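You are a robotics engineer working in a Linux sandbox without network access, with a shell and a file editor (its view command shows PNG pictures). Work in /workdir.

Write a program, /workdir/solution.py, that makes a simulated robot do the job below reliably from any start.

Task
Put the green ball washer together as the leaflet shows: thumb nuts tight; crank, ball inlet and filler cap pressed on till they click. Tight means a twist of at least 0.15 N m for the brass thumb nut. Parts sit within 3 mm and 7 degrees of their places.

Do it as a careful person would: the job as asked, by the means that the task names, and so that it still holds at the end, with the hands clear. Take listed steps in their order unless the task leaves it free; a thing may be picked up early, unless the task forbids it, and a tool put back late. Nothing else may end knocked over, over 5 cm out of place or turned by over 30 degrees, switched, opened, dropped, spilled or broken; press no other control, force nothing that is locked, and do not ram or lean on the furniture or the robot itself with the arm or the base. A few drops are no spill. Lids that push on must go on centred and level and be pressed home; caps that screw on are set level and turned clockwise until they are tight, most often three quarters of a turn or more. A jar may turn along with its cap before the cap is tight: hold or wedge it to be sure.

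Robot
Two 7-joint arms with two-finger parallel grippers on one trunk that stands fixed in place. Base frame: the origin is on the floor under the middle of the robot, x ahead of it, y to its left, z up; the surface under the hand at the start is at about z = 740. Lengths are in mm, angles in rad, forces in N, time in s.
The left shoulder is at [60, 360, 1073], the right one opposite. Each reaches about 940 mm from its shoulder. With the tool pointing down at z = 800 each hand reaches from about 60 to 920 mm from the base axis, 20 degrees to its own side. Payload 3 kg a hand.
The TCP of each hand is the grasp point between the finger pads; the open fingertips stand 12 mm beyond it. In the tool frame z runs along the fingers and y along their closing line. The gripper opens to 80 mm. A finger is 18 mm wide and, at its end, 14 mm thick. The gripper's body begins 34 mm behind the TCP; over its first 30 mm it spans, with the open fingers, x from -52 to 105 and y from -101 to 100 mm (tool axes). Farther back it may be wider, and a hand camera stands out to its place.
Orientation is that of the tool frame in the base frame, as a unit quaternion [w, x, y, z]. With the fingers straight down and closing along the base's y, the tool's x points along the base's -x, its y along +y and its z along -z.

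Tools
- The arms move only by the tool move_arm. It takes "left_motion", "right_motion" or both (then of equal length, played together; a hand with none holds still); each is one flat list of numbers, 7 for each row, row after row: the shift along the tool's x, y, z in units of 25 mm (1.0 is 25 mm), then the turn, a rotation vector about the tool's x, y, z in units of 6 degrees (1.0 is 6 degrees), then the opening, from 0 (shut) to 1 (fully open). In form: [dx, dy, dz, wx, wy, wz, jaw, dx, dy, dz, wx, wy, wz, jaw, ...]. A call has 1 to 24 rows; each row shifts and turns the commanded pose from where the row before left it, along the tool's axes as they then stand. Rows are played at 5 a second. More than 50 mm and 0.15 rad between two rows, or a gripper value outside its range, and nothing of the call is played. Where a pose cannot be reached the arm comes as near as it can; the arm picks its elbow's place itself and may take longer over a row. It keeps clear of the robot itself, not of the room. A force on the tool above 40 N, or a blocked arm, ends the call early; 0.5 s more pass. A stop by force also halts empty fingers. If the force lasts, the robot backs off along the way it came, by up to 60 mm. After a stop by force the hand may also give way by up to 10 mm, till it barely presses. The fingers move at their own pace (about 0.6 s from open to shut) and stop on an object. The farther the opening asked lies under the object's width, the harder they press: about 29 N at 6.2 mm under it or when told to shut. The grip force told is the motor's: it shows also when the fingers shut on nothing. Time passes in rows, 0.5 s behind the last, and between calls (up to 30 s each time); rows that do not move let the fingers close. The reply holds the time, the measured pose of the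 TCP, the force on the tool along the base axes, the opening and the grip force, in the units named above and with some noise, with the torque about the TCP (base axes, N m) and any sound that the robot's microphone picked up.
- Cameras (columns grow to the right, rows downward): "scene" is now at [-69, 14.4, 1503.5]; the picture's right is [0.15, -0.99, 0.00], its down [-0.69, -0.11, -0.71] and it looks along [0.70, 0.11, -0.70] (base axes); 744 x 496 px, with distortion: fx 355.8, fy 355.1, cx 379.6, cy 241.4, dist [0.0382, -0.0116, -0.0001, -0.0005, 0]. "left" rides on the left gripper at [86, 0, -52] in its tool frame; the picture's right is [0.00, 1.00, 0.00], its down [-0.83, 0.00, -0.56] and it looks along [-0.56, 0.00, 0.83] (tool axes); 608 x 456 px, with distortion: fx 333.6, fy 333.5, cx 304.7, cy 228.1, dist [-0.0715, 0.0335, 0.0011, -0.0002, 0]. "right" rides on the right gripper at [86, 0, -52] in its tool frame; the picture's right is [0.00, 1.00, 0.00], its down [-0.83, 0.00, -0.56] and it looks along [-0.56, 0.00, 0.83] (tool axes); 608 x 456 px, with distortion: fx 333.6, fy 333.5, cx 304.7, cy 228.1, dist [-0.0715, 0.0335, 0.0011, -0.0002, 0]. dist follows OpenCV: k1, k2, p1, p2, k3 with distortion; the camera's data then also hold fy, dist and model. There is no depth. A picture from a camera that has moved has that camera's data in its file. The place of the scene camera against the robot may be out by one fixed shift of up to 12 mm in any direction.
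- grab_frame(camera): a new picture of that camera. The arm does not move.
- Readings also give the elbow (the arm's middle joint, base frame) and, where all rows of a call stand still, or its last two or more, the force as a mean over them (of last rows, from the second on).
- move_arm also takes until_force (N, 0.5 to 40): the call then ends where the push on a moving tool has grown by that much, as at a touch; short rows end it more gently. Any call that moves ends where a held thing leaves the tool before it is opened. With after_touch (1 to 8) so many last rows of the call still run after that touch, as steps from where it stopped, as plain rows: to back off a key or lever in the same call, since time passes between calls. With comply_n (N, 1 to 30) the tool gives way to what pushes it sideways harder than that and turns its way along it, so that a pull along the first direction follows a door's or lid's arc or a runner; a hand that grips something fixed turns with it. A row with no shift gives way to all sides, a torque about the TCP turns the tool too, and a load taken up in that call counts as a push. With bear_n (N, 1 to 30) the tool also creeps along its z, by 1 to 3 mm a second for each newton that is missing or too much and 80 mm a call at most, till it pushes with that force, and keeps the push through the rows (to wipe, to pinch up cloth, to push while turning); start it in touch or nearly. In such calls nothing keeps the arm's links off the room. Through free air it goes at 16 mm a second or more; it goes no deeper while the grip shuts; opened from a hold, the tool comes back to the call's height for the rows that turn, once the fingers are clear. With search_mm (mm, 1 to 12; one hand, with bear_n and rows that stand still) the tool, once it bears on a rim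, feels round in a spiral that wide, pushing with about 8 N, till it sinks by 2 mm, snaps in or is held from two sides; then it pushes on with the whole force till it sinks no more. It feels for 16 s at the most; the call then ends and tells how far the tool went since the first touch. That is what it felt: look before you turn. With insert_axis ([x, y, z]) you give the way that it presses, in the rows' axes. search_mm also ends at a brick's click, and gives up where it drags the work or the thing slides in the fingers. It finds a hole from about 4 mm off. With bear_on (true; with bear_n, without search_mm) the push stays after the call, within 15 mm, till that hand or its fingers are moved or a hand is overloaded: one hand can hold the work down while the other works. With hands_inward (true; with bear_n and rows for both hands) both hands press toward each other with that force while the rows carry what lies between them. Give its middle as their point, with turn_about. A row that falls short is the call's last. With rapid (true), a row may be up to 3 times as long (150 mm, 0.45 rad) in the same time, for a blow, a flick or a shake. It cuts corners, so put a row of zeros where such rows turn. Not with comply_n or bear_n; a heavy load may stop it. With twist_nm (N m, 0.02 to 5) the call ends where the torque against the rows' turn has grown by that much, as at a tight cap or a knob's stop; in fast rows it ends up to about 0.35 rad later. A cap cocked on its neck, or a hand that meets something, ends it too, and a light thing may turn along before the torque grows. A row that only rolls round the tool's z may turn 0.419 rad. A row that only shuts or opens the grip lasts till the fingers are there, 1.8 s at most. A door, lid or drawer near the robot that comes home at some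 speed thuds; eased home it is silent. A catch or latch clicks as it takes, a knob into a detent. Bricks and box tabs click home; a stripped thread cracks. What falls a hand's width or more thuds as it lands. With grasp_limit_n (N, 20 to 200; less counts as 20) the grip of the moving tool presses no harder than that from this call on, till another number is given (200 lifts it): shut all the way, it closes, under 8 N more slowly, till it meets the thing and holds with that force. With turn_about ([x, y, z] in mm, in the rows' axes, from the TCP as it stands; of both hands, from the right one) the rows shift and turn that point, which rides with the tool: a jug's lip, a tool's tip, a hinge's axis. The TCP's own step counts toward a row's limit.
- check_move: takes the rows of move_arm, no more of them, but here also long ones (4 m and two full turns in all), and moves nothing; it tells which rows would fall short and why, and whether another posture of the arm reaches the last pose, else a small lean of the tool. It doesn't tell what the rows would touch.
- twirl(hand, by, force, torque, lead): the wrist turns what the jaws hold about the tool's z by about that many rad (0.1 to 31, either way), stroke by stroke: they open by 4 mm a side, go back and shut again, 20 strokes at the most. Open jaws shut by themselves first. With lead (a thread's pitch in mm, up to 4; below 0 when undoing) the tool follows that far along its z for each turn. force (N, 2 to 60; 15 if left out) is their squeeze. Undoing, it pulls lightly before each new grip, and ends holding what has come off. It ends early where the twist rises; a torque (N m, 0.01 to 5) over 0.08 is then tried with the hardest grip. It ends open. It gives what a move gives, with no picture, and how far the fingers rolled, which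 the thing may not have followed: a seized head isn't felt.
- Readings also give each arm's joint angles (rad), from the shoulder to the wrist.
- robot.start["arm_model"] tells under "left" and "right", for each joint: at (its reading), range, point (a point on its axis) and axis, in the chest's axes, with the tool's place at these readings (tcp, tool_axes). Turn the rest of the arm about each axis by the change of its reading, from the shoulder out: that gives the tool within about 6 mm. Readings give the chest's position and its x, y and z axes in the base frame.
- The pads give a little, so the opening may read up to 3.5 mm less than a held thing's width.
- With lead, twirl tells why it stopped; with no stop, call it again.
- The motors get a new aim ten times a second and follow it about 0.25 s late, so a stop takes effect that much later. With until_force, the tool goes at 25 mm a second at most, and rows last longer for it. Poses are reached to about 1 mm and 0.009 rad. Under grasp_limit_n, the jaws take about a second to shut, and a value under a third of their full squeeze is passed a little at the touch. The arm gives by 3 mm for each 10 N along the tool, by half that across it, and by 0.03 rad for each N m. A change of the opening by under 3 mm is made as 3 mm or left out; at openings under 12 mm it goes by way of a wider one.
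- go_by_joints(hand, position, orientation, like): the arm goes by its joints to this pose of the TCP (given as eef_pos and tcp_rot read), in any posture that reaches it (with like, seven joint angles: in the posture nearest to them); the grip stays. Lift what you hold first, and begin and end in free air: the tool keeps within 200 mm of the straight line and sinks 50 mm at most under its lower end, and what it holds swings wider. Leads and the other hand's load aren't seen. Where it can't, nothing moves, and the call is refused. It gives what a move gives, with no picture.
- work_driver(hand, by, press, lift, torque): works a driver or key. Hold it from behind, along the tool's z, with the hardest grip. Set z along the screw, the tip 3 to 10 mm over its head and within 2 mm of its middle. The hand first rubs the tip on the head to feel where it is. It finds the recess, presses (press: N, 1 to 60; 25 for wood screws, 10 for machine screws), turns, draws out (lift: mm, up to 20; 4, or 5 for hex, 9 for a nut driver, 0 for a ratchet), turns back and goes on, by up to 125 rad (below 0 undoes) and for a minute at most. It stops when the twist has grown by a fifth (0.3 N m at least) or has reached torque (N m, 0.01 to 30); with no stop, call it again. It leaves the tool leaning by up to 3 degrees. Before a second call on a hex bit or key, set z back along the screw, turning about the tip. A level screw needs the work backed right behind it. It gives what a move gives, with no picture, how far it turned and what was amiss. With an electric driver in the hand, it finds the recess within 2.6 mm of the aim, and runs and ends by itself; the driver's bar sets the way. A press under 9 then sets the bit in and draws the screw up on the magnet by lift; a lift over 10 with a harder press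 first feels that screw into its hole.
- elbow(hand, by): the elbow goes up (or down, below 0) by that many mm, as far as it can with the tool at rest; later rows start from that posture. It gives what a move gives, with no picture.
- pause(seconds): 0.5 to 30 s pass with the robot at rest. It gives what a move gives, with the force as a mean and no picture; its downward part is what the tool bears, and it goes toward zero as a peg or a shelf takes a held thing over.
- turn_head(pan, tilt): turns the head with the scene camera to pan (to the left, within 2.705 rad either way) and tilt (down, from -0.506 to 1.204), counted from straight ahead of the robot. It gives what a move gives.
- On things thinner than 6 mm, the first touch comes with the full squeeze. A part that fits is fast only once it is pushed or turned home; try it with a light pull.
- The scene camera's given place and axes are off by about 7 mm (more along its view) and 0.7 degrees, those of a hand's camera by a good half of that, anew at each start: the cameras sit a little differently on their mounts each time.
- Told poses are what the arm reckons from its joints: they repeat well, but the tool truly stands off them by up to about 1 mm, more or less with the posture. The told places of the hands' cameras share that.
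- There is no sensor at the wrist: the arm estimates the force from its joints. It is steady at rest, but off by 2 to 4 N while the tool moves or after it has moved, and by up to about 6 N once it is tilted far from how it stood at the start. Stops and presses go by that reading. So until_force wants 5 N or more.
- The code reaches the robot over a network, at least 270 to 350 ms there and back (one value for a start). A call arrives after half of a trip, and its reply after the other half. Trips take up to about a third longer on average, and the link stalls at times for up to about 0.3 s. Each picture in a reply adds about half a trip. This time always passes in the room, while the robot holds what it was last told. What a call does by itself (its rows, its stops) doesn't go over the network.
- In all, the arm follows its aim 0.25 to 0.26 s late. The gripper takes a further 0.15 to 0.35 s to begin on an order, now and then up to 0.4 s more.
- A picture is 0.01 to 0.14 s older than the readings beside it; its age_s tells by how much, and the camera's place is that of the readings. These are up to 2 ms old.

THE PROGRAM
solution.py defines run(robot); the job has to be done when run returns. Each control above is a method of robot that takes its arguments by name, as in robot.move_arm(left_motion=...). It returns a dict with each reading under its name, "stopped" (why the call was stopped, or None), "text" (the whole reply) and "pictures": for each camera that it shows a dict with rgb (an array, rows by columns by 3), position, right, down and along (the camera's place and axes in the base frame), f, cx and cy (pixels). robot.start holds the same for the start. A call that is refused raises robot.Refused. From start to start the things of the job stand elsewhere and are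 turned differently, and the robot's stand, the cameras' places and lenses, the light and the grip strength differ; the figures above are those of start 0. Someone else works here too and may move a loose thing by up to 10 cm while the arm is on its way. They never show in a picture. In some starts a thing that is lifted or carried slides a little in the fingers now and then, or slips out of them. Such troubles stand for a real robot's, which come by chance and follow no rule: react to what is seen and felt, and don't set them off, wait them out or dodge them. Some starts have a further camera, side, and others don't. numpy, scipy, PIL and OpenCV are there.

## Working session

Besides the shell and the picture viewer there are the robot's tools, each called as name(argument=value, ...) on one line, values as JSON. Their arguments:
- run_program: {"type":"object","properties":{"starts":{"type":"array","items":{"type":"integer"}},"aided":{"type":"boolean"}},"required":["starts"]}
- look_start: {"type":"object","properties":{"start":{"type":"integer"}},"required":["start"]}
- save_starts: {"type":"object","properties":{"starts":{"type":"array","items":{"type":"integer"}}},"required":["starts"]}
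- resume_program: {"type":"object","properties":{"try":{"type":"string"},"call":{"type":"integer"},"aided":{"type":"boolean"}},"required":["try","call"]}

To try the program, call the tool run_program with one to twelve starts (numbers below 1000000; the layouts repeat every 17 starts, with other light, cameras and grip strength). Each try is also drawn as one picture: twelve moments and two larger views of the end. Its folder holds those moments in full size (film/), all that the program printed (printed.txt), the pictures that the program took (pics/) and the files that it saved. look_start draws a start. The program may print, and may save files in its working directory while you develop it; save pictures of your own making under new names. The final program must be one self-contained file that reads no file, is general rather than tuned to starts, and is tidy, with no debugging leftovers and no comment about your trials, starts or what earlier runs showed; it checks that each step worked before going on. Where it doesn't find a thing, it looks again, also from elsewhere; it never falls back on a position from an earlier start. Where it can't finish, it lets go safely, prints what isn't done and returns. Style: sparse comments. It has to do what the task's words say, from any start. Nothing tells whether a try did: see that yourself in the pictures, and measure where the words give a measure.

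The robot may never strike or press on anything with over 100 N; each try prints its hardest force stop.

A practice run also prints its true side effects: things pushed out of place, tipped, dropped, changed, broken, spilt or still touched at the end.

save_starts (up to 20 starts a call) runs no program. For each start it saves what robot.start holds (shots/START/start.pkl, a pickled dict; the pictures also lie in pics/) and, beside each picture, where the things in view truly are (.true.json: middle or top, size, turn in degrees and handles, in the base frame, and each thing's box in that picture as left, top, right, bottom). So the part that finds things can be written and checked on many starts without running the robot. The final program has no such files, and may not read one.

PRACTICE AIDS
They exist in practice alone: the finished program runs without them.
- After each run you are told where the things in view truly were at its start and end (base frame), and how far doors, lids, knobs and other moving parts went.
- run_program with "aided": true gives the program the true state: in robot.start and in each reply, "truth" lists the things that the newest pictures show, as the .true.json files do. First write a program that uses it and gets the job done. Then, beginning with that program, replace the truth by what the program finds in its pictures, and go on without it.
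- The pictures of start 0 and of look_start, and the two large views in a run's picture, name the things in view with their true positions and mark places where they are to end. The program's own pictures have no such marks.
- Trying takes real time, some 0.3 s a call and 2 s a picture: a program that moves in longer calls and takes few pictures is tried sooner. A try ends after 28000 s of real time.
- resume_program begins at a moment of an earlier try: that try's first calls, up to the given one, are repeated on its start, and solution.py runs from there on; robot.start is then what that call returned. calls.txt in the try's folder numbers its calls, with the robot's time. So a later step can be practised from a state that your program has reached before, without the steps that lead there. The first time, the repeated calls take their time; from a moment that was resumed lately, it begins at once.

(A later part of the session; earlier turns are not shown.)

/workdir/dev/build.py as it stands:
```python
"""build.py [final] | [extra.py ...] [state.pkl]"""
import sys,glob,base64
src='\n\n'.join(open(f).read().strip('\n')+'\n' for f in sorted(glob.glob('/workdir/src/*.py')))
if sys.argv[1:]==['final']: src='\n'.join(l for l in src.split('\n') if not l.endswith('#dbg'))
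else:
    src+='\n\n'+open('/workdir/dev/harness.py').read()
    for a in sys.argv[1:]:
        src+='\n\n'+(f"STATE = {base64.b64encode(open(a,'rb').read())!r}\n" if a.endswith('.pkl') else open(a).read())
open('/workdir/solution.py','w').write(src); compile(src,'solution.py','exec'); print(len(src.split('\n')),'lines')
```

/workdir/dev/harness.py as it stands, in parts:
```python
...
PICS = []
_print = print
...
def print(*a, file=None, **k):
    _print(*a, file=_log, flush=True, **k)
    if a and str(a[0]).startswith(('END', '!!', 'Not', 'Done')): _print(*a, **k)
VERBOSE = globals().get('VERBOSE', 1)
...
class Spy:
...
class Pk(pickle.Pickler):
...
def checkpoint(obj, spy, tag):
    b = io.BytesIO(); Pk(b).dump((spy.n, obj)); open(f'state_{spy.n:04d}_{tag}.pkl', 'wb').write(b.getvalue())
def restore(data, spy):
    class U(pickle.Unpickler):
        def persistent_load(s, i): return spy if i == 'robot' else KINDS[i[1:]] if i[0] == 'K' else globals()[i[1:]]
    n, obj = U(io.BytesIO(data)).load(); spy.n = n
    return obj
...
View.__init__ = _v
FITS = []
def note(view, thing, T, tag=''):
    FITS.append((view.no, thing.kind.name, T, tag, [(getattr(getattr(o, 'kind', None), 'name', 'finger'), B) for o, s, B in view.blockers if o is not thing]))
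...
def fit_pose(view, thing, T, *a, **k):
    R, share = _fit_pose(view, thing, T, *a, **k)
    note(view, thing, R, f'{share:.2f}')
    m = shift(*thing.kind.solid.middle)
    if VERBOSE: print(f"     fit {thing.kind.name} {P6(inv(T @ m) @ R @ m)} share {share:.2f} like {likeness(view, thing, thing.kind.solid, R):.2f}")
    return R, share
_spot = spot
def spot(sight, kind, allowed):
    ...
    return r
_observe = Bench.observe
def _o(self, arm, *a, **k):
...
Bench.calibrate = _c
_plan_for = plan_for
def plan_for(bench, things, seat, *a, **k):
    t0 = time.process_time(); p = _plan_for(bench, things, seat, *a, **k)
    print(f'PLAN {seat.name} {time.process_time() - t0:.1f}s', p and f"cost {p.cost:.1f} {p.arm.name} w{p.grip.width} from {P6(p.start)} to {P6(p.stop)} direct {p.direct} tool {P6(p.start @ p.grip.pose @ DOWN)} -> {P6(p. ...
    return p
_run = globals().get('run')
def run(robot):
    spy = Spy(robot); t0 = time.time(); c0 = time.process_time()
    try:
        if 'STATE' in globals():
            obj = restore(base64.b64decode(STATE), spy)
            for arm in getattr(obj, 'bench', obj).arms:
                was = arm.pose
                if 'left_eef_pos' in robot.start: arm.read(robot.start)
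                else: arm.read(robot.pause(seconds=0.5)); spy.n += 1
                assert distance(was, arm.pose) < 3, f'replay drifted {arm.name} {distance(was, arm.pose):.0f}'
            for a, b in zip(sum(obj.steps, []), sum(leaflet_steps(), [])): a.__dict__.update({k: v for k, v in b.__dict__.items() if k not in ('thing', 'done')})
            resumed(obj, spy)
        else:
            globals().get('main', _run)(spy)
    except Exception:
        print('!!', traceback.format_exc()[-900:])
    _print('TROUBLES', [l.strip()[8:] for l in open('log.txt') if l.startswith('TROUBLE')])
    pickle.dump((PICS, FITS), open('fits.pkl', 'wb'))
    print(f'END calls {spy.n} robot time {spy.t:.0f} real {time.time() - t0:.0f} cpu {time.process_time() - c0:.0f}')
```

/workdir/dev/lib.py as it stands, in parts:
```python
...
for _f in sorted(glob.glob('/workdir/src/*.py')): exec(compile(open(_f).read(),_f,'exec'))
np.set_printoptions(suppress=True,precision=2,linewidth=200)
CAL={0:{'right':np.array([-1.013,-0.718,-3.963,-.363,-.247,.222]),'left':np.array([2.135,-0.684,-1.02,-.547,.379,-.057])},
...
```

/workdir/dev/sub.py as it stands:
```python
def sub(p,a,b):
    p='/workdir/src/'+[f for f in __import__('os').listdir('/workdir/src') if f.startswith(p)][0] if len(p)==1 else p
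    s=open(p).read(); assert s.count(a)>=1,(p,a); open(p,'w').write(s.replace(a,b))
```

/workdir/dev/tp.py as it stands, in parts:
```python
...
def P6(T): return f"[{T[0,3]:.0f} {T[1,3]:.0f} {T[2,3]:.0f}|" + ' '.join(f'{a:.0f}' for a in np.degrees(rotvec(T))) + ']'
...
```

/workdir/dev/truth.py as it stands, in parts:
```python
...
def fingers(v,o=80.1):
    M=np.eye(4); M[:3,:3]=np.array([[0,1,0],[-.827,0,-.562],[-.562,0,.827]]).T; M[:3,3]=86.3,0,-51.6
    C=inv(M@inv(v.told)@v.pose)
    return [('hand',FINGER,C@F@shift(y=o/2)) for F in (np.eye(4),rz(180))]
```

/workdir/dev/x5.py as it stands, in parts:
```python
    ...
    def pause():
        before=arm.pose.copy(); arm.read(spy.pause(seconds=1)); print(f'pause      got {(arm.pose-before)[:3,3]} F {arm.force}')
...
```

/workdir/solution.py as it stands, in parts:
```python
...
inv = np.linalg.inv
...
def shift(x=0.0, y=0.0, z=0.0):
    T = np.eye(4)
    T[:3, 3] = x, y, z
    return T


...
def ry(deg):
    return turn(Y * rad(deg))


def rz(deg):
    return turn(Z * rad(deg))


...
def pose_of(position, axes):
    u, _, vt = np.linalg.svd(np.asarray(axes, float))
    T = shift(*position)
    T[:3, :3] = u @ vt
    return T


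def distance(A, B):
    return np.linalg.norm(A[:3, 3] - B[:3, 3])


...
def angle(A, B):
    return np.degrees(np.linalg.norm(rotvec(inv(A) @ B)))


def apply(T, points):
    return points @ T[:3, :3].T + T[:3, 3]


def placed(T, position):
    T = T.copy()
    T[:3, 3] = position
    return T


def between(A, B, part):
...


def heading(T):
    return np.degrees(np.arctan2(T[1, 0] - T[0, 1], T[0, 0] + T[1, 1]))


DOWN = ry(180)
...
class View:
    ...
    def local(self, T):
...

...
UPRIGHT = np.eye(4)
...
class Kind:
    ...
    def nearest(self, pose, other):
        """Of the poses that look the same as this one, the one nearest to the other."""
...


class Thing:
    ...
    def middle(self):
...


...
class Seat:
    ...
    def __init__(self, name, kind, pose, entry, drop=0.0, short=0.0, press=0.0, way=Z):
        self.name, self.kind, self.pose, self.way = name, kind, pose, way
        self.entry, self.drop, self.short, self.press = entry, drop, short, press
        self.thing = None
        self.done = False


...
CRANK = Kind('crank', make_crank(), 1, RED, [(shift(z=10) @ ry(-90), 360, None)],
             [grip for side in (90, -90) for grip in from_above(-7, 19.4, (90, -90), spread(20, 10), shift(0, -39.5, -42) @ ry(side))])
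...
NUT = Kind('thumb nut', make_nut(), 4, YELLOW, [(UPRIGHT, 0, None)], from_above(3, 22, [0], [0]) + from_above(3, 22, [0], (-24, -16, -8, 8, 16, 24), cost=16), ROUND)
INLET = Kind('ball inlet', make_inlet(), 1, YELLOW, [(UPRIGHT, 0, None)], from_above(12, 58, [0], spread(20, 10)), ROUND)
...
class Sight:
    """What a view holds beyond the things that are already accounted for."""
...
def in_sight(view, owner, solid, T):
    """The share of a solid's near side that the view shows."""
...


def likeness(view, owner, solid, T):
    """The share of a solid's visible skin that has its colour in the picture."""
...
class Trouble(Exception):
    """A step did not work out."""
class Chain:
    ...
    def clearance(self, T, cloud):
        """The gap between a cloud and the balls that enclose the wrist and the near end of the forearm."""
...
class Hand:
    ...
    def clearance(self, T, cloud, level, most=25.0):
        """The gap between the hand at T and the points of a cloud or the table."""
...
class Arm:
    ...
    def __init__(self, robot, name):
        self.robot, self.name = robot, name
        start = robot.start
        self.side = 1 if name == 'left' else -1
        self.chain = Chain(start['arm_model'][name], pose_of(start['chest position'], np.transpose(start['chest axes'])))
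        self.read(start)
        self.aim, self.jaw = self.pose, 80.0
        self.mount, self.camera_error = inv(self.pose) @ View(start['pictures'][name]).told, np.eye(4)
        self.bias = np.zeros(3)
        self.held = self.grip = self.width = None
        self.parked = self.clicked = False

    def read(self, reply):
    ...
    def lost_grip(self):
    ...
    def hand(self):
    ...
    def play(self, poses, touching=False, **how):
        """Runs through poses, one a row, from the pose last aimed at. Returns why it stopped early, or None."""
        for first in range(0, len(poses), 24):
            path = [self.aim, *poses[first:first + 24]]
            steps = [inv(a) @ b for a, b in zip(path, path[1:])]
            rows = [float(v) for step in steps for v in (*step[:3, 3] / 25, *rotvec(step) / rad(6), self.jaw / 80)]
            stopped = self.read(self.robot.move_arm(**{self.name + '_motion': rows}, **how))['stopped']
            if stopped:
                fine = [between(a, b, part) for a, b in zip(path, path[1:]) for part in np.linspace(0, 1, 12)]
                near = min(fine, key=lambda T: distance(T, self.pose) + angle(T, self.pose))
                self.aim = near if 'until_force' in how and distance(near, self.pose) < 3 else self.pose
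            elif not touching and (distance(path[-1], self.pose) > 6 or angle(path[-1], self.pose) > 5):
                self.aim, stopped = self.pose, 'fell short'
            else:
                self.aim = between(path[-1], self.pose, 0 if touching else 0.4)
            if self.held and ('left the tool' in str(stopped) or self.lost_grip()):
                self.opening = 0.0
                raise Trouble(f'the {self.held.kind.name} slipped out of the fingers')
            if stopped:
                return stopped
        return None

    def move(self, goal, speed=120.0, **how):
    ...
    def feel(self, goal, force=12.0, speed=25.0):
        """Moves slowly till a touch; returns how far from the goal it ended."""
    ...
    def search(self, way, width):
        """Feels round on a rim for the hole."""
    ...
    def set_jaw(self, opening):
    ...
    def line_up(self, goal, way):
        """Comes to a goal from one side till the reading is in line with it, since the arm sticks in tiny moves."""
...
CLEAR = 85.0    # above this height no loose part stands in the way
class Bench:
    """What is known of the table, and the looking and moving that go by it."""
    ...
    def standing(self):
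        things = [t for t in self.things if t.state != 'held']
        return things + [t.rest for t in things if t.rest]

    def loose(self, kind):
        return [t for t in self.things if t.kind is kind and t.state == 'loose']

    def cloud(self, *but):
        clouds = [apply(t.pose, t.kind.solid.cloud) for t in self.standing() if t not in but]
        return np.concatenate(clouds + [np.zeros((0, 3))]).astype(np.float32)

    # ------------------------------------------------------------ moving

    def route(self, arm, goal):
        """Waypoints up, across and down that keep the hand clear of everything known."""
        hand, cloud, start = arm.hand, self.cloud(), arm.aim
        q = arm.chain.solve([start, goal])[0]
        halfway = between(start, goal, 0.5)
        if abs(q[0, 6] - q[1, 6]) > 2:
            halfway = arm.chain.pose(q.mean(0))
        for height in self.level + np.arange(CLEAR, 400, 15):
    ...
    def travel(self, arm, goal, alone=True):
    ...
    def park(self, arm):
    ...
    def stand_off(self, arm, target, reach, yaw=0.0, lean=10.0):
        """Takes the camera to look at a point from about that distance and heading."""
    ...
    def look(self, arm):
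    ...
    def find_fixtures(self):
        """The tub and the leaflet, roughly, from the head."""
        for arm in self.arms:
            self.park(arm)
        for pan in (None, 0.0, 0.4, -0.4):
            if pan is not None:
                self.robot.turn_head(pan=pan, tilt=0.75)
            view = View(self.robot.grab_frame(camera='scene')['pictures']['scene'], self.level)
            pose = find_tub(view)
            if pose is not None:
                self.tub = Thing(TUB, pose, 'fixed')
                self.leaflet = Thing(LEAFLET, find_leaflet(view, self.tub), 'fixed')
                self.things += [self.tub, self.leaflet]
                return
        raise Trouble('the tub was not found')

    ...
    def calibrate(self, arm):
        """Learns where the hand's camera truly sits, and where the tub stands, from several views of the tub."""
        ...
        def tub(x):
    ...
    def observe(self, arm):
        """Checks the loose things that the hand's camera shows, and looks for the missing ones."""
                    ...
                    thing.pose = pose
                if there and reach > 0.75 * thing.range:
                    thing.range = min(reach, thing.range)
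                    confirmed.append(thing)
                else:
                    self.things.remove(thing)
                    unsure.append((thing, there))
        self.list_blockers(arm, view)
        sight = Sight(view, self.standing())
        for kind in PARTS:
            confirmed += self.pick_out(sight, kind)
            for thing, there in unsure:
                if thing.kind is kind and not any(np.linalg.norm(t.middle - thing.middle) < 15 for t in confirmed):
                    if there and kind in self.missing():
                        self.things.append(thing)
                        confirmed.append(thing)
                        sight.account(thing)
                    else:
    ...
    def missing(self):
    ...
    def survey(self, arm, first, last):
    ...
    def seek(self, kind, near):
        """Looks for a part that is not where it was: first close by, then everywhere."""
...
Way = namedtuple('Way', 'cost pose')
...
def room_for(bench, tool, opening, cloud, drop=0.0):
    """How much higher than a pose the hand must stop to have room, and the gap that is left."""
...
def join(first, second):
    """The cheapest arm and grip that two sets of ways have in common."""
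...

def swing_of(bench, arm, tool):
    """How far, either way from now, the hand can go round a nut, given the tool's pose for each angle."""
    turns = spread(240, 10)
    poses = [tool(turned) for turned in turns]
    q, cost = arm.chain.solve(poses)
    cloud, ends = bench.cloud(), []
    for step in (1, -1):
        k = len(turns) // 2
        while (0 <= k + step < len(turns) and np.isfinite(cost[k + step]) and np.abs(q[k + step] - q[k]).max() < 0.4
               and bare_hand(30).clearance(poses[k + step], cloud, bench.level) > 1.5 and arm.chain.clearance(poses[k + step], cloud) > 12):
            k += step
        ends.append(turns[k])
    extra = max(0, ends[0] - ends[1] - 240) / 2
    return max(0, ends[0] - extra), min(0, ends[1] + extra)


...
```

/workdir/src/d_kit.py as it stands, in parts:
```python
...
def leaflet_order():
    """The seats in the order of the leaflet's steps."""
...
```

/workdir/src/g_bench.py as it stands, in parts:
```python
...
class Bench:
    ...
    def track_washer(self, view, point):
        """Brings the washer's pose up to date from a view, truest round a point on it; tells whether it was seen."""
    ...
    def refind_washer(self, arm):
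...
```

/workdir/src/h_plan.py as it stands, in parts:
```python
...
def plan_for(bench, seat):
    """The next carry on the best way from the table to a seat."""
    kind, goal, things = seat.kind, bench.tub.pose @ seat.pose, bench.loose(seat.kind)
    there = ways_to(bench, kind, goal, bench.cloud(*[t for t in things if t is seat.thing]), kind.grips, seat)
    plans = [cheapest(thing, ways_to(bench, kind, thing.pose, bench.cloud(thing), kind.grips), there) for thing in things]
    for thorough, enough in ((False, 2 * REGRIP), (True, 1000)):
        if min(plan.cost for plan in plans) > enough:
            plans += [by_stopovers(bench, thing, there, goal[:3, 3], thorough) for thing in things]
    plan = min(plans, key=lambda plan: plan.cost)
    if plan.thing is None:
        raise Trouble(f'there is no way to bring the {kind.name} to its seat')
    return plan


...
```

```bash
cd /workdir; cat > src/i_job.py <<'EOF'
# ---------------------------------------------------------------- handling parts

class Job:
    def __init__(self, robot):
        self.bench = Bench(robot)
        self.seats = leaflet_order()

    def prepare(self):
        bench = self.bench
        bench.find_fixtures()
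        for arm in bench.arms[::-1]:
            bench.calibrate(arm)
            bench.survey(arm, 0, 2)
        for arm in bench.arms:
            bench.survey(arm, 2, None)

    def home(self, seat, out=0.0):
        return self.bench.tub.pose @ shift(*out * seat.way) @ seat.pose

    # ------------------------------------------------------------ taking and leaving

    def fetch(self, plan):
        """Looks closely at a plan's part and picks it up. Tells whether it was still there."""
        bench, arm, grip, kind = self.bench, plan.arm, plan.grip, plan.thing.kind
        hover = shift(z=max(45, bench.level + CLEAR + 16 - plan.start.tool[2, 3])) @ plan.start.tool
        arm.jaw = min(80, grip.width + 12)
        bench.travel(arm, hover)
        expected, seen = plan.thing.middle, bench.observe(arm)
        if plan.thing in bench.things and plan.thing not in seen:
            raise Trouble(f'the {kind.name} is hidden from the hand')
        thing = next((t for t in seen if t.kind is kind and np.linalg.norm(t.middle - expected) < 10), None)
        pose = thing and kind.nearest(thing.pose, plan.start.pose)
        if thing is None or angle(pose, plan.start.pose) > 12:
            return False
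        tool = pose @ grip.pose
        if room_for(bench, tool, arm.jaw, bench.cloud(thing))[1] < 1.5:
            raise Trouble(f'there is no room to take the {kind.name}')
        arm.move(placed(tool, (*tool[:2, 3], arm.aim[2, 3])), 30)
        low = apply(tool, arm.hand.corners)[:, 2].min() < bench.level + 1.6
        if arm.feel(shift(z=3 * low) @ tool, 10) > 3:
            arm.move(hover, 40)
            raise Trouble(f'the hand met something at the {kind.name}')
        if low:
            arm.feel(shift(z=-2) @ tool, 6, 5)
        arm.set_jaw(0)
        if not (8 if grip.skewed else grip.width - 5) < arm.opening < grip.width + 3:
            arm.set_jaw(grip.width + 12)
            arm.move(hover, 40)
            raise Trouble(f'the fingers missed the {kind.name}')
        held = inv(arm.pose) @ pose
        arm.held, arm.grip, thing.state = thing, between(held, placed(inv(grip.pose), held[:3, 3]), 0.5), 'held'
        arm.grip[1, 3] = inv(grip.pose)[1, 3]
        arm.width = arm.opening + 2 if grip.skewed else grip.width
        arm.origin, arm.first_look = Way(0, pose, arm.aim, False), None
        if plan.stop.seated:
            self.check_grip(arm, bench.look(arm))
        arm.rise(hover[2, 3] + 25 - arm.aim[2, 3])
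        if plan.stop.seated:
            self.check_grip(arm, bench.look(arm))
        return True

    def check_grip(self, arm, view):
        """Measures how the held part sits in the fingers. Its height in them is known, unless it has slid."""
        thing, solid, tool = arm.held, arm.held.kind.solid, inv(arm.mount)
        up, was = inv(view.pose)[:3, 2], tool @ arm.grip
        about = pose_of(apply(was, solid.middle), np.c_[np.cross(tool[:3, 1], up), tool[:3, 1], up])

        def fit(move, slack):
            T, share = fit_pose(view, thing, about @ move @ inv(about) @ was, slack, (7, 5, 3, 2, 2), about @ move)
            return share + likeness(view, thing, solid, T), T

        score, T = fit(UPRIGHT, (1.5, 0.3, 0.03, 0.3, 0.5, 0.3))
        arm.first_look = arm.first_look or score
        moved = np.linalg.norm(apply(T, solid.middle) - about[:3, 3])
        if score < arm.first_look - 0.15 or score != arm.first_look and moved > 0.8:
            slid = [fit(shift(z=-slide) @ ry(swing), (0.3, 0.3, 2, 0.3, 3, 0.3)) for slide in range(0, 19, 3) for swing in (0, -8, 8)]
            score, T = max([(score, T), *slid], key=lambda f: f[0])
            print('   SLID', P6(inv(about) @ T @ inv(was) @ about), round(score, 2), 'first', round(arm.first_look, 2))  #dbg
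            note(view, thing, T, 'slid')  #dbg
            if score < 0.7 * arm.first_look or angle(T, was) > 10:
                raise Trouble(f'the {thing.kind.name} has shifted in the fingers')
        arm.grip = arm.mount @ T
        view.blockers[-1] = (thing, solid, T)

    def let_go(self, arm, pose, state):
        thing, arm.held = arm.held, None
        if thing.rest and pose is not arm.origin.pose:
            self.bench.leave_rest(thing)
        thing.pose, thing.state, thing.range = pose, state, np.inf

    def set_down(self, arm, way):
        bench, kind = self.bench, arm.held.kind
        bench.travel(arm, shift(z=CLEAR + 10) @ way.tool)
        if way is not arm.origin:
            bench.observe(arm)
            if arm.hand.clearance(shift(z=3) @ way.tool, bench.cloud(), -np.inf) < 1:
                raise Trouble(f'there is no room to set the {kind.name} down')
        arm.feel(shift(z=3) @ way.tool, 10)
        arm.feel(shift(z=-3) @ arm.aim @ shift(z=1), 6, 5)
        self.let_go(arm, way.pose, 'loose')
        arm.set_jaw(arm.width + 12)
        arm.rise(CLEAR)
        if kind.stands[0].pose[2, :3] @ way.pose[2, :3] < 0.9 or kind.stands[0].rest:
            bench.upset.add(kind)

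    def tidy(self, seat=None):
        """Clears up after a step that went wrong: notes where a part slipped out, or puts it back."""
        bench = self.bench
        for arm in bench.arms:
            if arm.held and not arm.lost_grip():
                self.set_down(arm, arm.origin)
            elif arm.held:
                thing = arm.held
                self.let_go(arm, arm.pose @ arm.grip, 'seated')
                arm.rise(30)
                if seat and seat.way[2] and np.linalg.norm((thing.middle - apply(self.home(seat), thing.kind.solid.middle))[:2]) < 6:
                    thing.pose, seat.thing, seat.arm = self.home(seat), thing, arm
                else:
                    bench.lose(thing)

    # ------------------------------------------------------------ fitting

    def enter(self, arm, seat):
        """Brings the held part into its seat as far as it goes lightly; returns how far it is from home."""
        bench = self.bench
        way = bench.tub.pose[:3, :3] @ seat.way

        def tool(out, aside=0.0):
            return shift(*bench.tub.pose[:3, :3] @ seat.aside * aside) @ self.home(seat, out) @ inv(arm.grip)

        def left():
            return (arm.pose - tool(0))[:3, 3] @ way

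        bench.travel(arm, tool(seat.entry + 10))
        for attempt in range(3):
            for _ in range(3):
                view = bench.look(arm)
                self.check_grip(arm, view)
                if not bench.track_washer(view, seat.pose[:3, 3]):
                    bench.refind_washer(arm)
                    bench.travel(arm, tool(seat.entry + 10))
                elif distance(tool(seat.entry + 10), arm.pose) > 2.5 or angle(tool(0), arm.pose) > 1.5:
                    arm.move(tool(seat.entry + 10), 25)
                else:
                    break
            arm.line_up(tool(seat.entry + 3, 0.6 + 0.9 * attempt), way)
            rise = room_for(bench, tool(0), arm.width + 6, bench.cloud(), seat.drop)[0]
            arm.feel(shift(*way * (rise - seat.entry - 3)) @ arm.aim, 8)
            print('   rise', rise, 'left', round(left(), 1))  #dbg
            if left() > max(rise + 2.5, seat.short):
                arm.search(-way, 3 + attempt)
                arm.feel(shift(*way * min(0, rise - left())) @ arm.aim, 8)
                print('   SEARCHED', (arm.pose - tool(0))[:3, 3])  #dbg
            if left() < max(rise + 2.5, seat.short):
                return left()
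            arm.move(shift(*way * (seat.entry + 10 - left())) @ arm.aim, 25)
        raise Trouble(f'the {seat.name} does not go in')

    def insert(self, arm, seat):
        bench, arm.clicked = self.bench, False
        left = self.enter(arm, seat)
        if seat.press and not arm.clicked:
            arm.feel(shift(*-22 * bench.tub.pose[:3, :3] @ seat.way) @ arm.aim, seat.press, 10)
            print('   pressed', (arm.pose @ arm.grip - self.home(seat))[:3, 3], arm.clicked)  #dbg
        seat.thing, seat.arm, seat.fast = arm.held, arm, bool(seat.press and arm.clicked)
        self.let_go(arm, self.home(seat), 'seated')
        if seat.kind is NUT:
            seat.fast = self.screw(arm, seat, left)
        arm.set_jaw(arm.width + 6)
        arm.rise(seat.entry + 25 - left)

    def stands_out(self, seat):
        """How far out of its seat a part is seen to stand."""
        bench, arm, thing, solid = self.bench, seat.arm, seat.thing, seat.kind.solid
        for yaw in (None, 0, 60, -60):
            thing.pose = self.home(seat)
            if yaw is None or bench.stand_off(arm, thing.middle, 190, yaw):
                view = bench.look(arm)
                if not bench.track_washer(view, seat.pose[:3, 3]) and yaw == 0:
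                    bench.refind_washer(arm)
                    continue
                fits = []
                for out in np.arange(0, max(seat.drop, seat.short) + 5, 4):
                    T = view.local(self.home(seat, out))
                    about = placed(view.local(bench.tub.pose), apply(T, solid.middle))
                    T, share = fit_pose(view, thing, T, (*0.5 + 2.5 * np.abs(seat.way), 1, 1, 1), (5, 3, 2), about)
                    fits.append((share + likeness(view, thing, solid, T) - 0.004 * out, view.pose @ T))
                score, pose = max(fits, key=lambda f: f[0])
                note(view, thing, view.local(pose), 'seat')  #dbg
                print('   seated', round(score, 2), P6(inv(self.home(seat) @ shift(*solid.middle)) @ pose @ shift(*solid.middle)), seat.fast)  #dbg
                if score > 1.1 or seat.fast:
                    return (apply(pose, solid.middle) - thing.middle) @ bench.tub.pose[:3, :3] @ seat.way
        bench.lose(thing)
        seat.thing = None
        raise Trouble(f'the {seat.name} is not in its seat')

    def secure(self, seat):
        """Sees that a part is home, pressing or turning it if need be. One that stays out counts as loose again."""
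        fastened = seat.press or seat.kind is NUT
        for force in (28, 36, 0) if seat.press else (10, 15, 0):
            out = self.stands_out(seat)
            if seat.fast or out < 2.2 and not (fastened and force):
                seat.done = True
                return
            if force and seat.kind is NUT:
                self.screw_on(seat, max(out, 0))
            elif force:
                self.push(seat, force, max(out, 0))
        seat.thing.pose, seat.thing.state = self.home(seat, out), 'loose'
        raise Trouble(f'the {seat.name} does not sit right')

    def push(self, seat, force, out):
        """Presses a part home with the fingertips."""
        bench, arm, thing = self.bench, seat.arm, seat.thing
        way = bench.tub.pose[:3, :3] @ seat.way
        if seat.kind is CRANK:
            arm, tool = bench.arms[1], bench.tub.pose @ shift(0, -98.3, 72) @ rz(90) @ DOWN
        else:
            corners = apply(thing.pose, seat.kind.solid.corners)
            top = corners[corners[:, 2] > corners[:, 2].max() - 0.5].mean(0)
            tool = placed(thing.pose @ inv(arm.grip), top) @ shift(z=-12)
        arm.jaw, arm.clicked = 41 if seat.kind is INLET else 0, False
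        bench.travel(arm, shift(*(out + 12) * way) @ tool)
        helper = seat.kind is CRANK and self.brace()
        arm.feel(shift(*-(15 if seat.press else 3) * way) @ tool, force, 10)
        print('   PUSHED', (arm.pose - tool)[:3, 3], arm.clicked)  #dbg
        seat.fast = bool(seat.press and arm.clicked)
        arm.move(shift(*(out + 12) * way) @ tool, 25)
        if helper:
            helper.move(shift(*-8 * way) @ helper.aim, 25)
            helper.rise(60)
        arm.rise(20)
        arm.set_jaw(60)

    def brace(self):
        """Sets the left hand's fingers against the tub's left side, so that it can't slide away from the crank."""
        bench = self.bench
        helper, tool = bench.arms[0], bench.tub.pose @ shift(0, 69.5, 90) @ rz(-90) @ DOWN
        helper.jaw = 0
        bench.travel(helper, tool @ shift(x=8), alone=False)
        helper.feel(tool, 5, 10)
        return helper

    def screw_on(self, seat, high):
        """Takes hold again of a nut that is on its stud, and tightens it."""
        arm = seat.arm
        arm.jaw = 32
        self.bench.travel(arm, self.home(seat, high) @ inv(arm.grip))
        seat.fast = self.screw(arm, seat, high)
        arm.set_jaw(28)
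        arm.rise(35)

    def screw(self, arm, seat, high):
        """Turns a nut down its stud, stroke by stroke; tells whether it got tight."""
        axis, start = shift(*(arm.pose @ arm.grip)[:3, 3]), arm.pose

        def tool(turned, down):
            return shift(z=-min(down, high)) @ axis @ rz(turned) @ inv(axis) @ start

        def stroke(stop, step, lead):
            turns = np.linspace(now, stop, 1 + int(np.ceil(abs(stop - now) / step)))
            return [tool(turned, down + lead * (now - turned) / 360) for turned in turns]

        first, last = swing_of(self.bench, arm, lambda turned: tool(turned, high), seat.thing)
        print('   swing', first, last)  #dbg
        now, down = 0, 0.0
        while down < high + 3 and first - last >= 50:
            if now - last < min(90, first - last):
                arm.jaw = 30
                arm.play([arm.aim] + stroke(first, 21, 0)[1:], touching=True, rapid=True)
                now = first
            arm.jaw, stop = 0, last
            if down < high:
                stop = max(last, now - 360 * (high + 0.1 - down))
                if arm.play([arm.aim] + stroke(stop, 21, 1)[1:], touching=True, rapid=True) or arm.opening < 15:
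                    break
            elif self.holds_out(arm, stroke(stop, 12, 1)):
                return True
            now, down = stop, down + (now - stop) / 360
            print('   now', round(now), 'down', round(down, 2), 'of', round(high, 2))  #dbg
        return False

    @staticmethod
    def holds_out(arm, poses):
        """Turns on in small steps till the nut holds out against the full grip: then its corners pry the fingers apart."""
        least = np.inf
        for pose in poses:
            arm.play([pose], touching=True)
            least = min(least, arm.opening)
            print('      M', arm.moment[2], arm.opening)  #dbg
            if arm.opening > least + 0.5:
                return True
        return False

    # ------------------------------------------------------------ the whole job

    def carry(self, seat):
        """Takes a part to its seat, or one stage nearer to it."""
        bench = self.bench
        if seat.kind in bench.missing() and seat.searches < 2:
            bench.seek(seat.kind)
            seat.searches += seat.kind in bench.missing()
        plan = plan_for(bench, seat)
        try:
            if plan.stop.seated:
                seat.pose = inv(bench.tub.pose) @ plan.stop.pose
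            if self.fetch(plan):
                self.insert(plan.arm, seat) if plan.stop.seated else self.set_down(plan.arm, plan.stop)
        except Trouble:
            if not (plan.arm.held and plan.arm.lost_grip()):
                bench.shunned[plan.arm, plan.grip] += 4
            raise

    def install(self, seat):
        self.tidy(seat)
        if not (seat.thing and seat.thing.state == 'seated'):
            self.carry(seat)
        if seat.thing and seat.thing.state == 'seated':
            self.secure(seat)
        return seat.done

    def withdraw(self):
        self.tidy()
        for arm in self.bench.arms:
            self.bench.park(arm)


def keep_trying(step, tries):
    """Runs a step till it neither meets trouble nor returns False; tells whether it got through."""
    for _ in range(tries):
        try:
            if step() is not False:
                return True
        except (Trouble, ValueError, cv2.error) as trouble:
            print(f'Trouble: {trouble}.')
            if not isinstance(trouble, Trouble): print('!!', traceback.format_exc()[-900:])  #dbg
    return False


def run(robot):
    job = Job(robot)
    if keep_trying(job.prepare, 3):
        for seat in job.seats:
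            job.bench.shunned.clear()
            if not keep_trying(lambda: job.install(seat), 12):
                break
    keep_trying(job.withdraw, 3)
    undone = [seat.name for seat in job.seats if not seat.done]
    unsure = [seat.name for seat in job.seats if seat.done and (seat.press or seat.kind is NUT) and not seat.fast]
    if undone:
        print('Not fitted: ' + ', '.join(undone) + '.')
    if unsure:
        print('In place, but not felt tight or heard to click: ' + ', '.join(unsure) + '.')
    if not undone and not unsure:
        print('Done: the ball washer is put together.')
EOF
python3 - <<'EOF'
exec(open('/workdir/dev/sub.py').read())
sub('d',"""        self.thing = None
        self.done = False""","""        self.thing = self.arm = None
        self.fast = self.done = False
        self.searches = 0""")
sub('f',"self.held = self.grip = self.width = None","self.held = self.grip = self.width = self.origin = self.first_look = None")
sub('f',"""            stopped = self.read(self.robot.move_arm(**{self.name + '_motion': rows}, **how))['stopped']
""","""            try:
                stopped = self.read(self.robot.move_arm(**{self.name + '_motion': rows}, **how))['stopped']
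            except self.robot.Refused as refusal:
                raise Trouble(f'a move was refused: {refusal}') from None
""")
sub('g',"""        things = [t for t in self.things if t.state != 'held']
        return things + [t.rest for t in things if t.rest]
""","""        return [t for t in self.things if t.state != 'held'] + [t.rest for t in self.things if t.rest]
""")
sub('g',"""    # ------------------------------------------------------------ moving
""","""    def leave_rest(self, thing):
        self.things.append(thing.rest)
        thing.rest = None

    def lose(self, thing):
        self.things.remove(thing)
        self.mistakes.append((thing.kind, thing.middle))
        self.upset.add(thing.kind)

    # ------------------------------------------------------------ moving
""")
sub('g',"self.things += [self.tub, self.leaflet]","self.things = [self.tub, self.leaflet]")
sub('g',"""        sight = Sight(view, self.standing())
""","""        awaited = [stand.rest for kind in self.missing() for stand in kind.stands]
        sight = Sight(view, [t for t in self.standing() if t.kind not in awaited])
""")
sub('h',"""    kind, goal, things = seat.kind, bench.tub.pose @ seat.pose, bench.loose(seat.kind)
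""","""    kind, goal = seat.kind, bench.tub.pose @ seat.pose
    things = [thing for thing in bench.loose(kind) if thing is seat.thing] or bench.loose(kind)
    if not things:
        raise Trouble(f'no {kind.name} was found')
""")
sub('h',"def swing_of(bench, arm, tool):","def swing_of(bench, arm, tool, nut):")
sub('h',"    cloud, ends = bench.cloud(), []","    cloud, ends = bench.cloud(nut), []")

p='/workdir/dev/harness.py'
s=open(p).read()
a=s.index("_spot = spot"); b=s.index("_observe = Bench.observe")
s=s[:a]+'''def spotted(view, matches):
    ms = sorted(matches, key=lambda m: -m.colour - m.share)
    if ms and ms[0].colour + ms[0].share > 1.0:
        t, c, e = ms[0]; up = lambda t: np.round(t.pose[2, :3]).astype(int)
        other = next((m for m in ms if np.linalg.norm(m.thing.middle - t.middle) < 25 and ((up(m.thing) != up(t)).any() or angle(t.kind.nearest(m.thing.pose, t.pose), t.pose) > 20)), None)
        print(f"     spot {t.kind.name} {t.middle.round(1)} up {up(t)} yaw {heading(t.pose):.0f} {c:.2f}+{e:.2f} vis {in_sight(view, None, t.kind.solid, t.pose):.2f} range {np.linalg.norm(t.middle - view.pose[:3, 3]):.0f}", f'next {up(other.thing)} {other.colour:.2f}+{other.share:.2f}' if other else '')
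        note(view, t, view.local(t.pose), f'spot {c:.2f}+{e:.2f}')
'''+s[b:]
a=s.index("_plan_for = plan_for")
s=s[:a]+'''_plan_for = plan_for
def plan_for(bench, seat):
    t0 = time.process_time(); p = _plan_for(bench, seat)
    print(f'PLAN {seat.name} {time.process_time() - t0:.1f}s', f"cost {p.cost:.1f} {p.arm.name} w{p.grip.width}{' skewed' * p.grip.skewed} {'' if p.stop.seated else 'STOPOVER'} tool {P6(p.start.tool @ DOWN)} -> {P6(p.stop.tool @ DOWN)}")
    return p
def run(robot):
    spy = Spy(robot); t0 = time.time(); c0 = time.process_time()
    try:
        if 'STATE' in globals():
            obj = restore(base64.b64decode(STATE), spy)
            for arm in obj.bench.arms:
                was = arm.pose
                if 'left_eef_pos' in robot.start: arm.read(robot.start)
                else: arm.read(robot.pause(seconds=0.5)); spy.n += 1
                assert distance(was, arm.pose) < 3, f'replay drifted {arm.name} {distance(was, arm.pose):.0f}'
            obj.seats = [a if a.done else b for a, b in zip(obj.seats, leaflet_order())]
            resumed(obj, spy)
        else:
            main(spy)
    except Exception:
        print('!!', traceback.format_exc()[-900:])
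    L = open('log.txt').readlines()
    _print('TROUBLES', [l.strip()[9:-1] for l in L if l.startswith('Trouble')], {k: n for k in ('STOPOVER', 'SEARCHED', 'PUSHED', 'SLID', 'LOST') for n in [sum(k in l for l in L)] if n})
    pickle.dump((PICS, FITS), open('fits.pkl', 'wb'))
    print(f'END calls {spy.n} robot time {spy.t:.0f} real {time.time() - t0:.0f} cpu {time.process_time() - c0:.0f}')
SEATS = globals().get('SEATS', (0, 99))
def work(j, spy):
    for i, s in enumerate(j.seats[:SEATS[1]]):
        if not s.done:
            print('=====', s.name); j.bench.shunned.clear()
            if not keep_trying(lambda: j.install(s), 12): break
            checkpoint(j, spy, f's{i}')
    keep_trying(j.withdraw, 3)
    print('Not fitted', [s.name for s in j.seats if not s.done], 'unsure', [s.name for s in j.seats if s.done and (s.press or s.kind is NUT) and not s.fast])
def main(spy):
    j = Job(spy)
    if keep_trying(j.prepare, 3): checkpoint(j, spy, 'survey'); work(j, spy)
def resumed(j, spy): work(j, spy)
'''
s=s.replace("b = io.BytesIO(); Pk(b)","obj.bench.shunned.clear(); b = io.BytesIO(); Pk(b)")
s=s.replace("""    if VERBOSE: print(f"     fit {thing""","""    if VERBOSE and not QUIET[0]: print(f"     fit {thing""")
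s=s.replace("    note(view, thing, R, f'{share:.2f}')\n","    QUIET[0] = sys._getframe(1).f_code.co_name == 'stands_out' or sys._getframe(1).f_code.co_name == 'fit' and a[0][2] > 1\n    if not QUIET[0]: note(view, thing, R, f'{share:.2f}')\n")
s=s.replace("FITS = []","FITS = []; QUIET = [0]")
open(p,'w').write(s)
EOF
sed -i 's/^np.set_printoptions(suppress=True,precision=2,linewidth=200)/np.set_printoptions(suppress=True,precision=2,linewidth=200); spotted=note=lambda *a:None/' dev/lib.py
cat dev/x4.py; python3 dev/build.py; python3 -m pyflakes solution.py 2>&1 | head; python3 dev/tp.py 0 7
```

```text
SEATS = globals().get('SEATS', (0, 99))
def work(j, spy):
    seats = [s for step in j.steps for s in step]
    for i, s in enumerate(seats[:SEATS[1]]):
        if not s.done:
            print('=====', s.name); j.install(s); checkpoint(j, spy, f's{i}')
    for a in j.bench.arms: j.bench.park(a)
def main(spy):
    j = Job(spy); j.prepare(); checkpoint(j, spy, 'survey'); work(j, spy)
def resumed(j, spy): work(j, spy)
2089 lines
python3.13: No module named pyflakes
0 10s fbp:l19/t-20>-20 nbp:l19/t30>30 rlb:r3 llb:r42S/t21>21@549,-81 llb:l3 r:r2 rub:r1 lub:r3/t-10>-10 c:r2 l:l0 nrtn:r3 nltn:l3 fltn:l7 frtn:l20/t-16>-16 fc:l3 bi:l2 s:l0
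7 24s fbp:l10/t-10>-10 nbp:l12/t-10>-10 rlb:r19/t-10>-10@592,-48 rlb:l2 llb:r29S/t-10>-10@592,-48 llb:l2 r:l14/t-40>-0 rub:r3/t-10>-10 lub:l5/t-20>-20 c:r8/t-20>-20 l:l0 nrtn:r3 nltn:l3 fltn:l3 frtn:l7 fc:l3 bi:l2 s:l2/t-10>-10
```

```bash
cd /workdir; cat > dev/names.py <<'EOF'
"""undefined globals, unused top-level names and unused attributes in solution.py"""
import ast,symtable,builtins,sys,re
src=open('/workdir/solution.py').read(); top=symtable.symtable(src,'s','exec')
defined={s.get_name() for s in top.get_symbols() if s.is_assigned() or s.is_imported() or s.is_namespace()}
def walk(t):
    for s in t.get_symbols():
        if s.is_referenced() and (s.is_global() or t is top) and s.get_name() not in defined and not hasattr(builtins,s.get_name()): print('undefined',s.get_name(),'in',t.get_name())
        if t is not top and t.get_type()=='function' and s.is_local() and not s.is_referenced() and s.get_name() not in ('_','self') and not any(s.get_name() in [x.get_name() for x in c.get_symbols()] for c in t.get_children()) and len(sys.argv)>1: print('unused local',s.get_name(),'in',t.get_name())
    for c in t.get_children(): walk(c)
walk(top)
tree=ast.parse(src)
stored={n.attr for n in ast.walk(tree) if isinstance(n,ast.Attribute) and isinstance(n.ctx,ast.Store)}|{n.name for n in ast.walk(tree) if isinstance(n,ast.FunctionDef)}
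loaded={n.attr for n in ast.walk(tree) if isinstance(n,ast.Attribute) and isinstance(n.ctx,ast.Load)}|{n.id for n in ast.walk(tree) if isinstance(n,ast.Name) and isinstance(n.ctx,ast.Load)}
print('never used',sorted(n for n in (stored|defined)-loaded if not n.startswith('__')))
own={n.attr for n in ast.walk(tree) if isinstance(n,ast.Attribute) and isinstance(n.ctx,ast.Load) and isinstance(n.value,ast.Name) and n.value.id in ('self','arm','bench','seat','thing','kind','plan','grip','view','way','job','stand','helper')}
print('unknown attrs',sorted(own-stored))
EOF
python3 - <<'EOF'
exec(open('/workdir/dev/sub.py').read())
sub('i',"arm.feel(shift(z=-3) @ arm.aim @ shift(z=1), 6, 5)","arm.feel(shift(z=-4) @ arm.aim, 6, 5)")
EOF
python3 dev/build.py final; python3 dev/names.py v; python3 dev/build.py; python3 dev/names.py
```

```text
1952 lines
unused local .0 in genexpr
unused local .0 in genexpr
unused local signs in __init__
unused local .0 in genexpr
unused local .0 in genexpr
unused local .0 in genexpr
unused local k in genexpr
unused local x in misses
unused local .0 in genexpr
unused local .0 in genexpr
unused local .0 in genexpr
unused local solid in lying
unused local colour in lying
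unused local floor in from_above
unused local width in from_above
unused local tilts in from_above
unused local at in from_above
unused local cost in from_above
unused local width in all_round
unused local .0 in genexpr
unused local .0 in genexpr
unused local .0 in genexpr
unused local .0 in genexpr
unused local .0 in genexpr
unused local .0 in genexpr
unused local .0 in genexpr
unused local least in blobs
unused local count in blobs
unused local centres in blobs
unused local .0 in genexpr
unused local left in spot
unused local top in spot
unused local reach in spot
unused local pieces in find_tub
unused local reach in find_tub
unused local .0 in genexpr
unused local .0 in genexpr
unused local across in clearance
unused local forearm in clearance
unused local kind in loose
unused local but in cloud
unused local .0 in genexpr
unused local .0 in genexpr
unused local .0 in genexpr
unused local T in sight_tub
unused local .0 in genexpr
unused local .0 in genexpr
unused local awaited in observe
unused local .0 in genexpr
unused local floors in pick_out
unused local .0 in genexpr
unused local .0 in genexpr
unused local .0 in genexpr
unused local .0 in genexpr
unused local .0 in genexpr
unused local .0 in genexpr
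unused local .0 in genexpr
unused local .0 in genexpr
unused local stands in stopovers
unused local kind in stopovers
unused local thing in cheapest
unused local onward in cheapest
unused local there in plan_for
unused local thorough in plan_for
unused local .0 in genexpr
unused local tool in swing_of
unused local .0 in genexpr
unused local lead in stroke
never used ['heading', 'joints', 'moment', 'run']
unknown attrs ['_replace', 'colour', 'start', 'stop']
2089 lines
undefined STATE in run
never used ['hard', 'joints', 'os', 'persistent_id', 'persistent_load', 'run', 'truth']
unknown attrs ['_replace', 'colour', 'stop']
```

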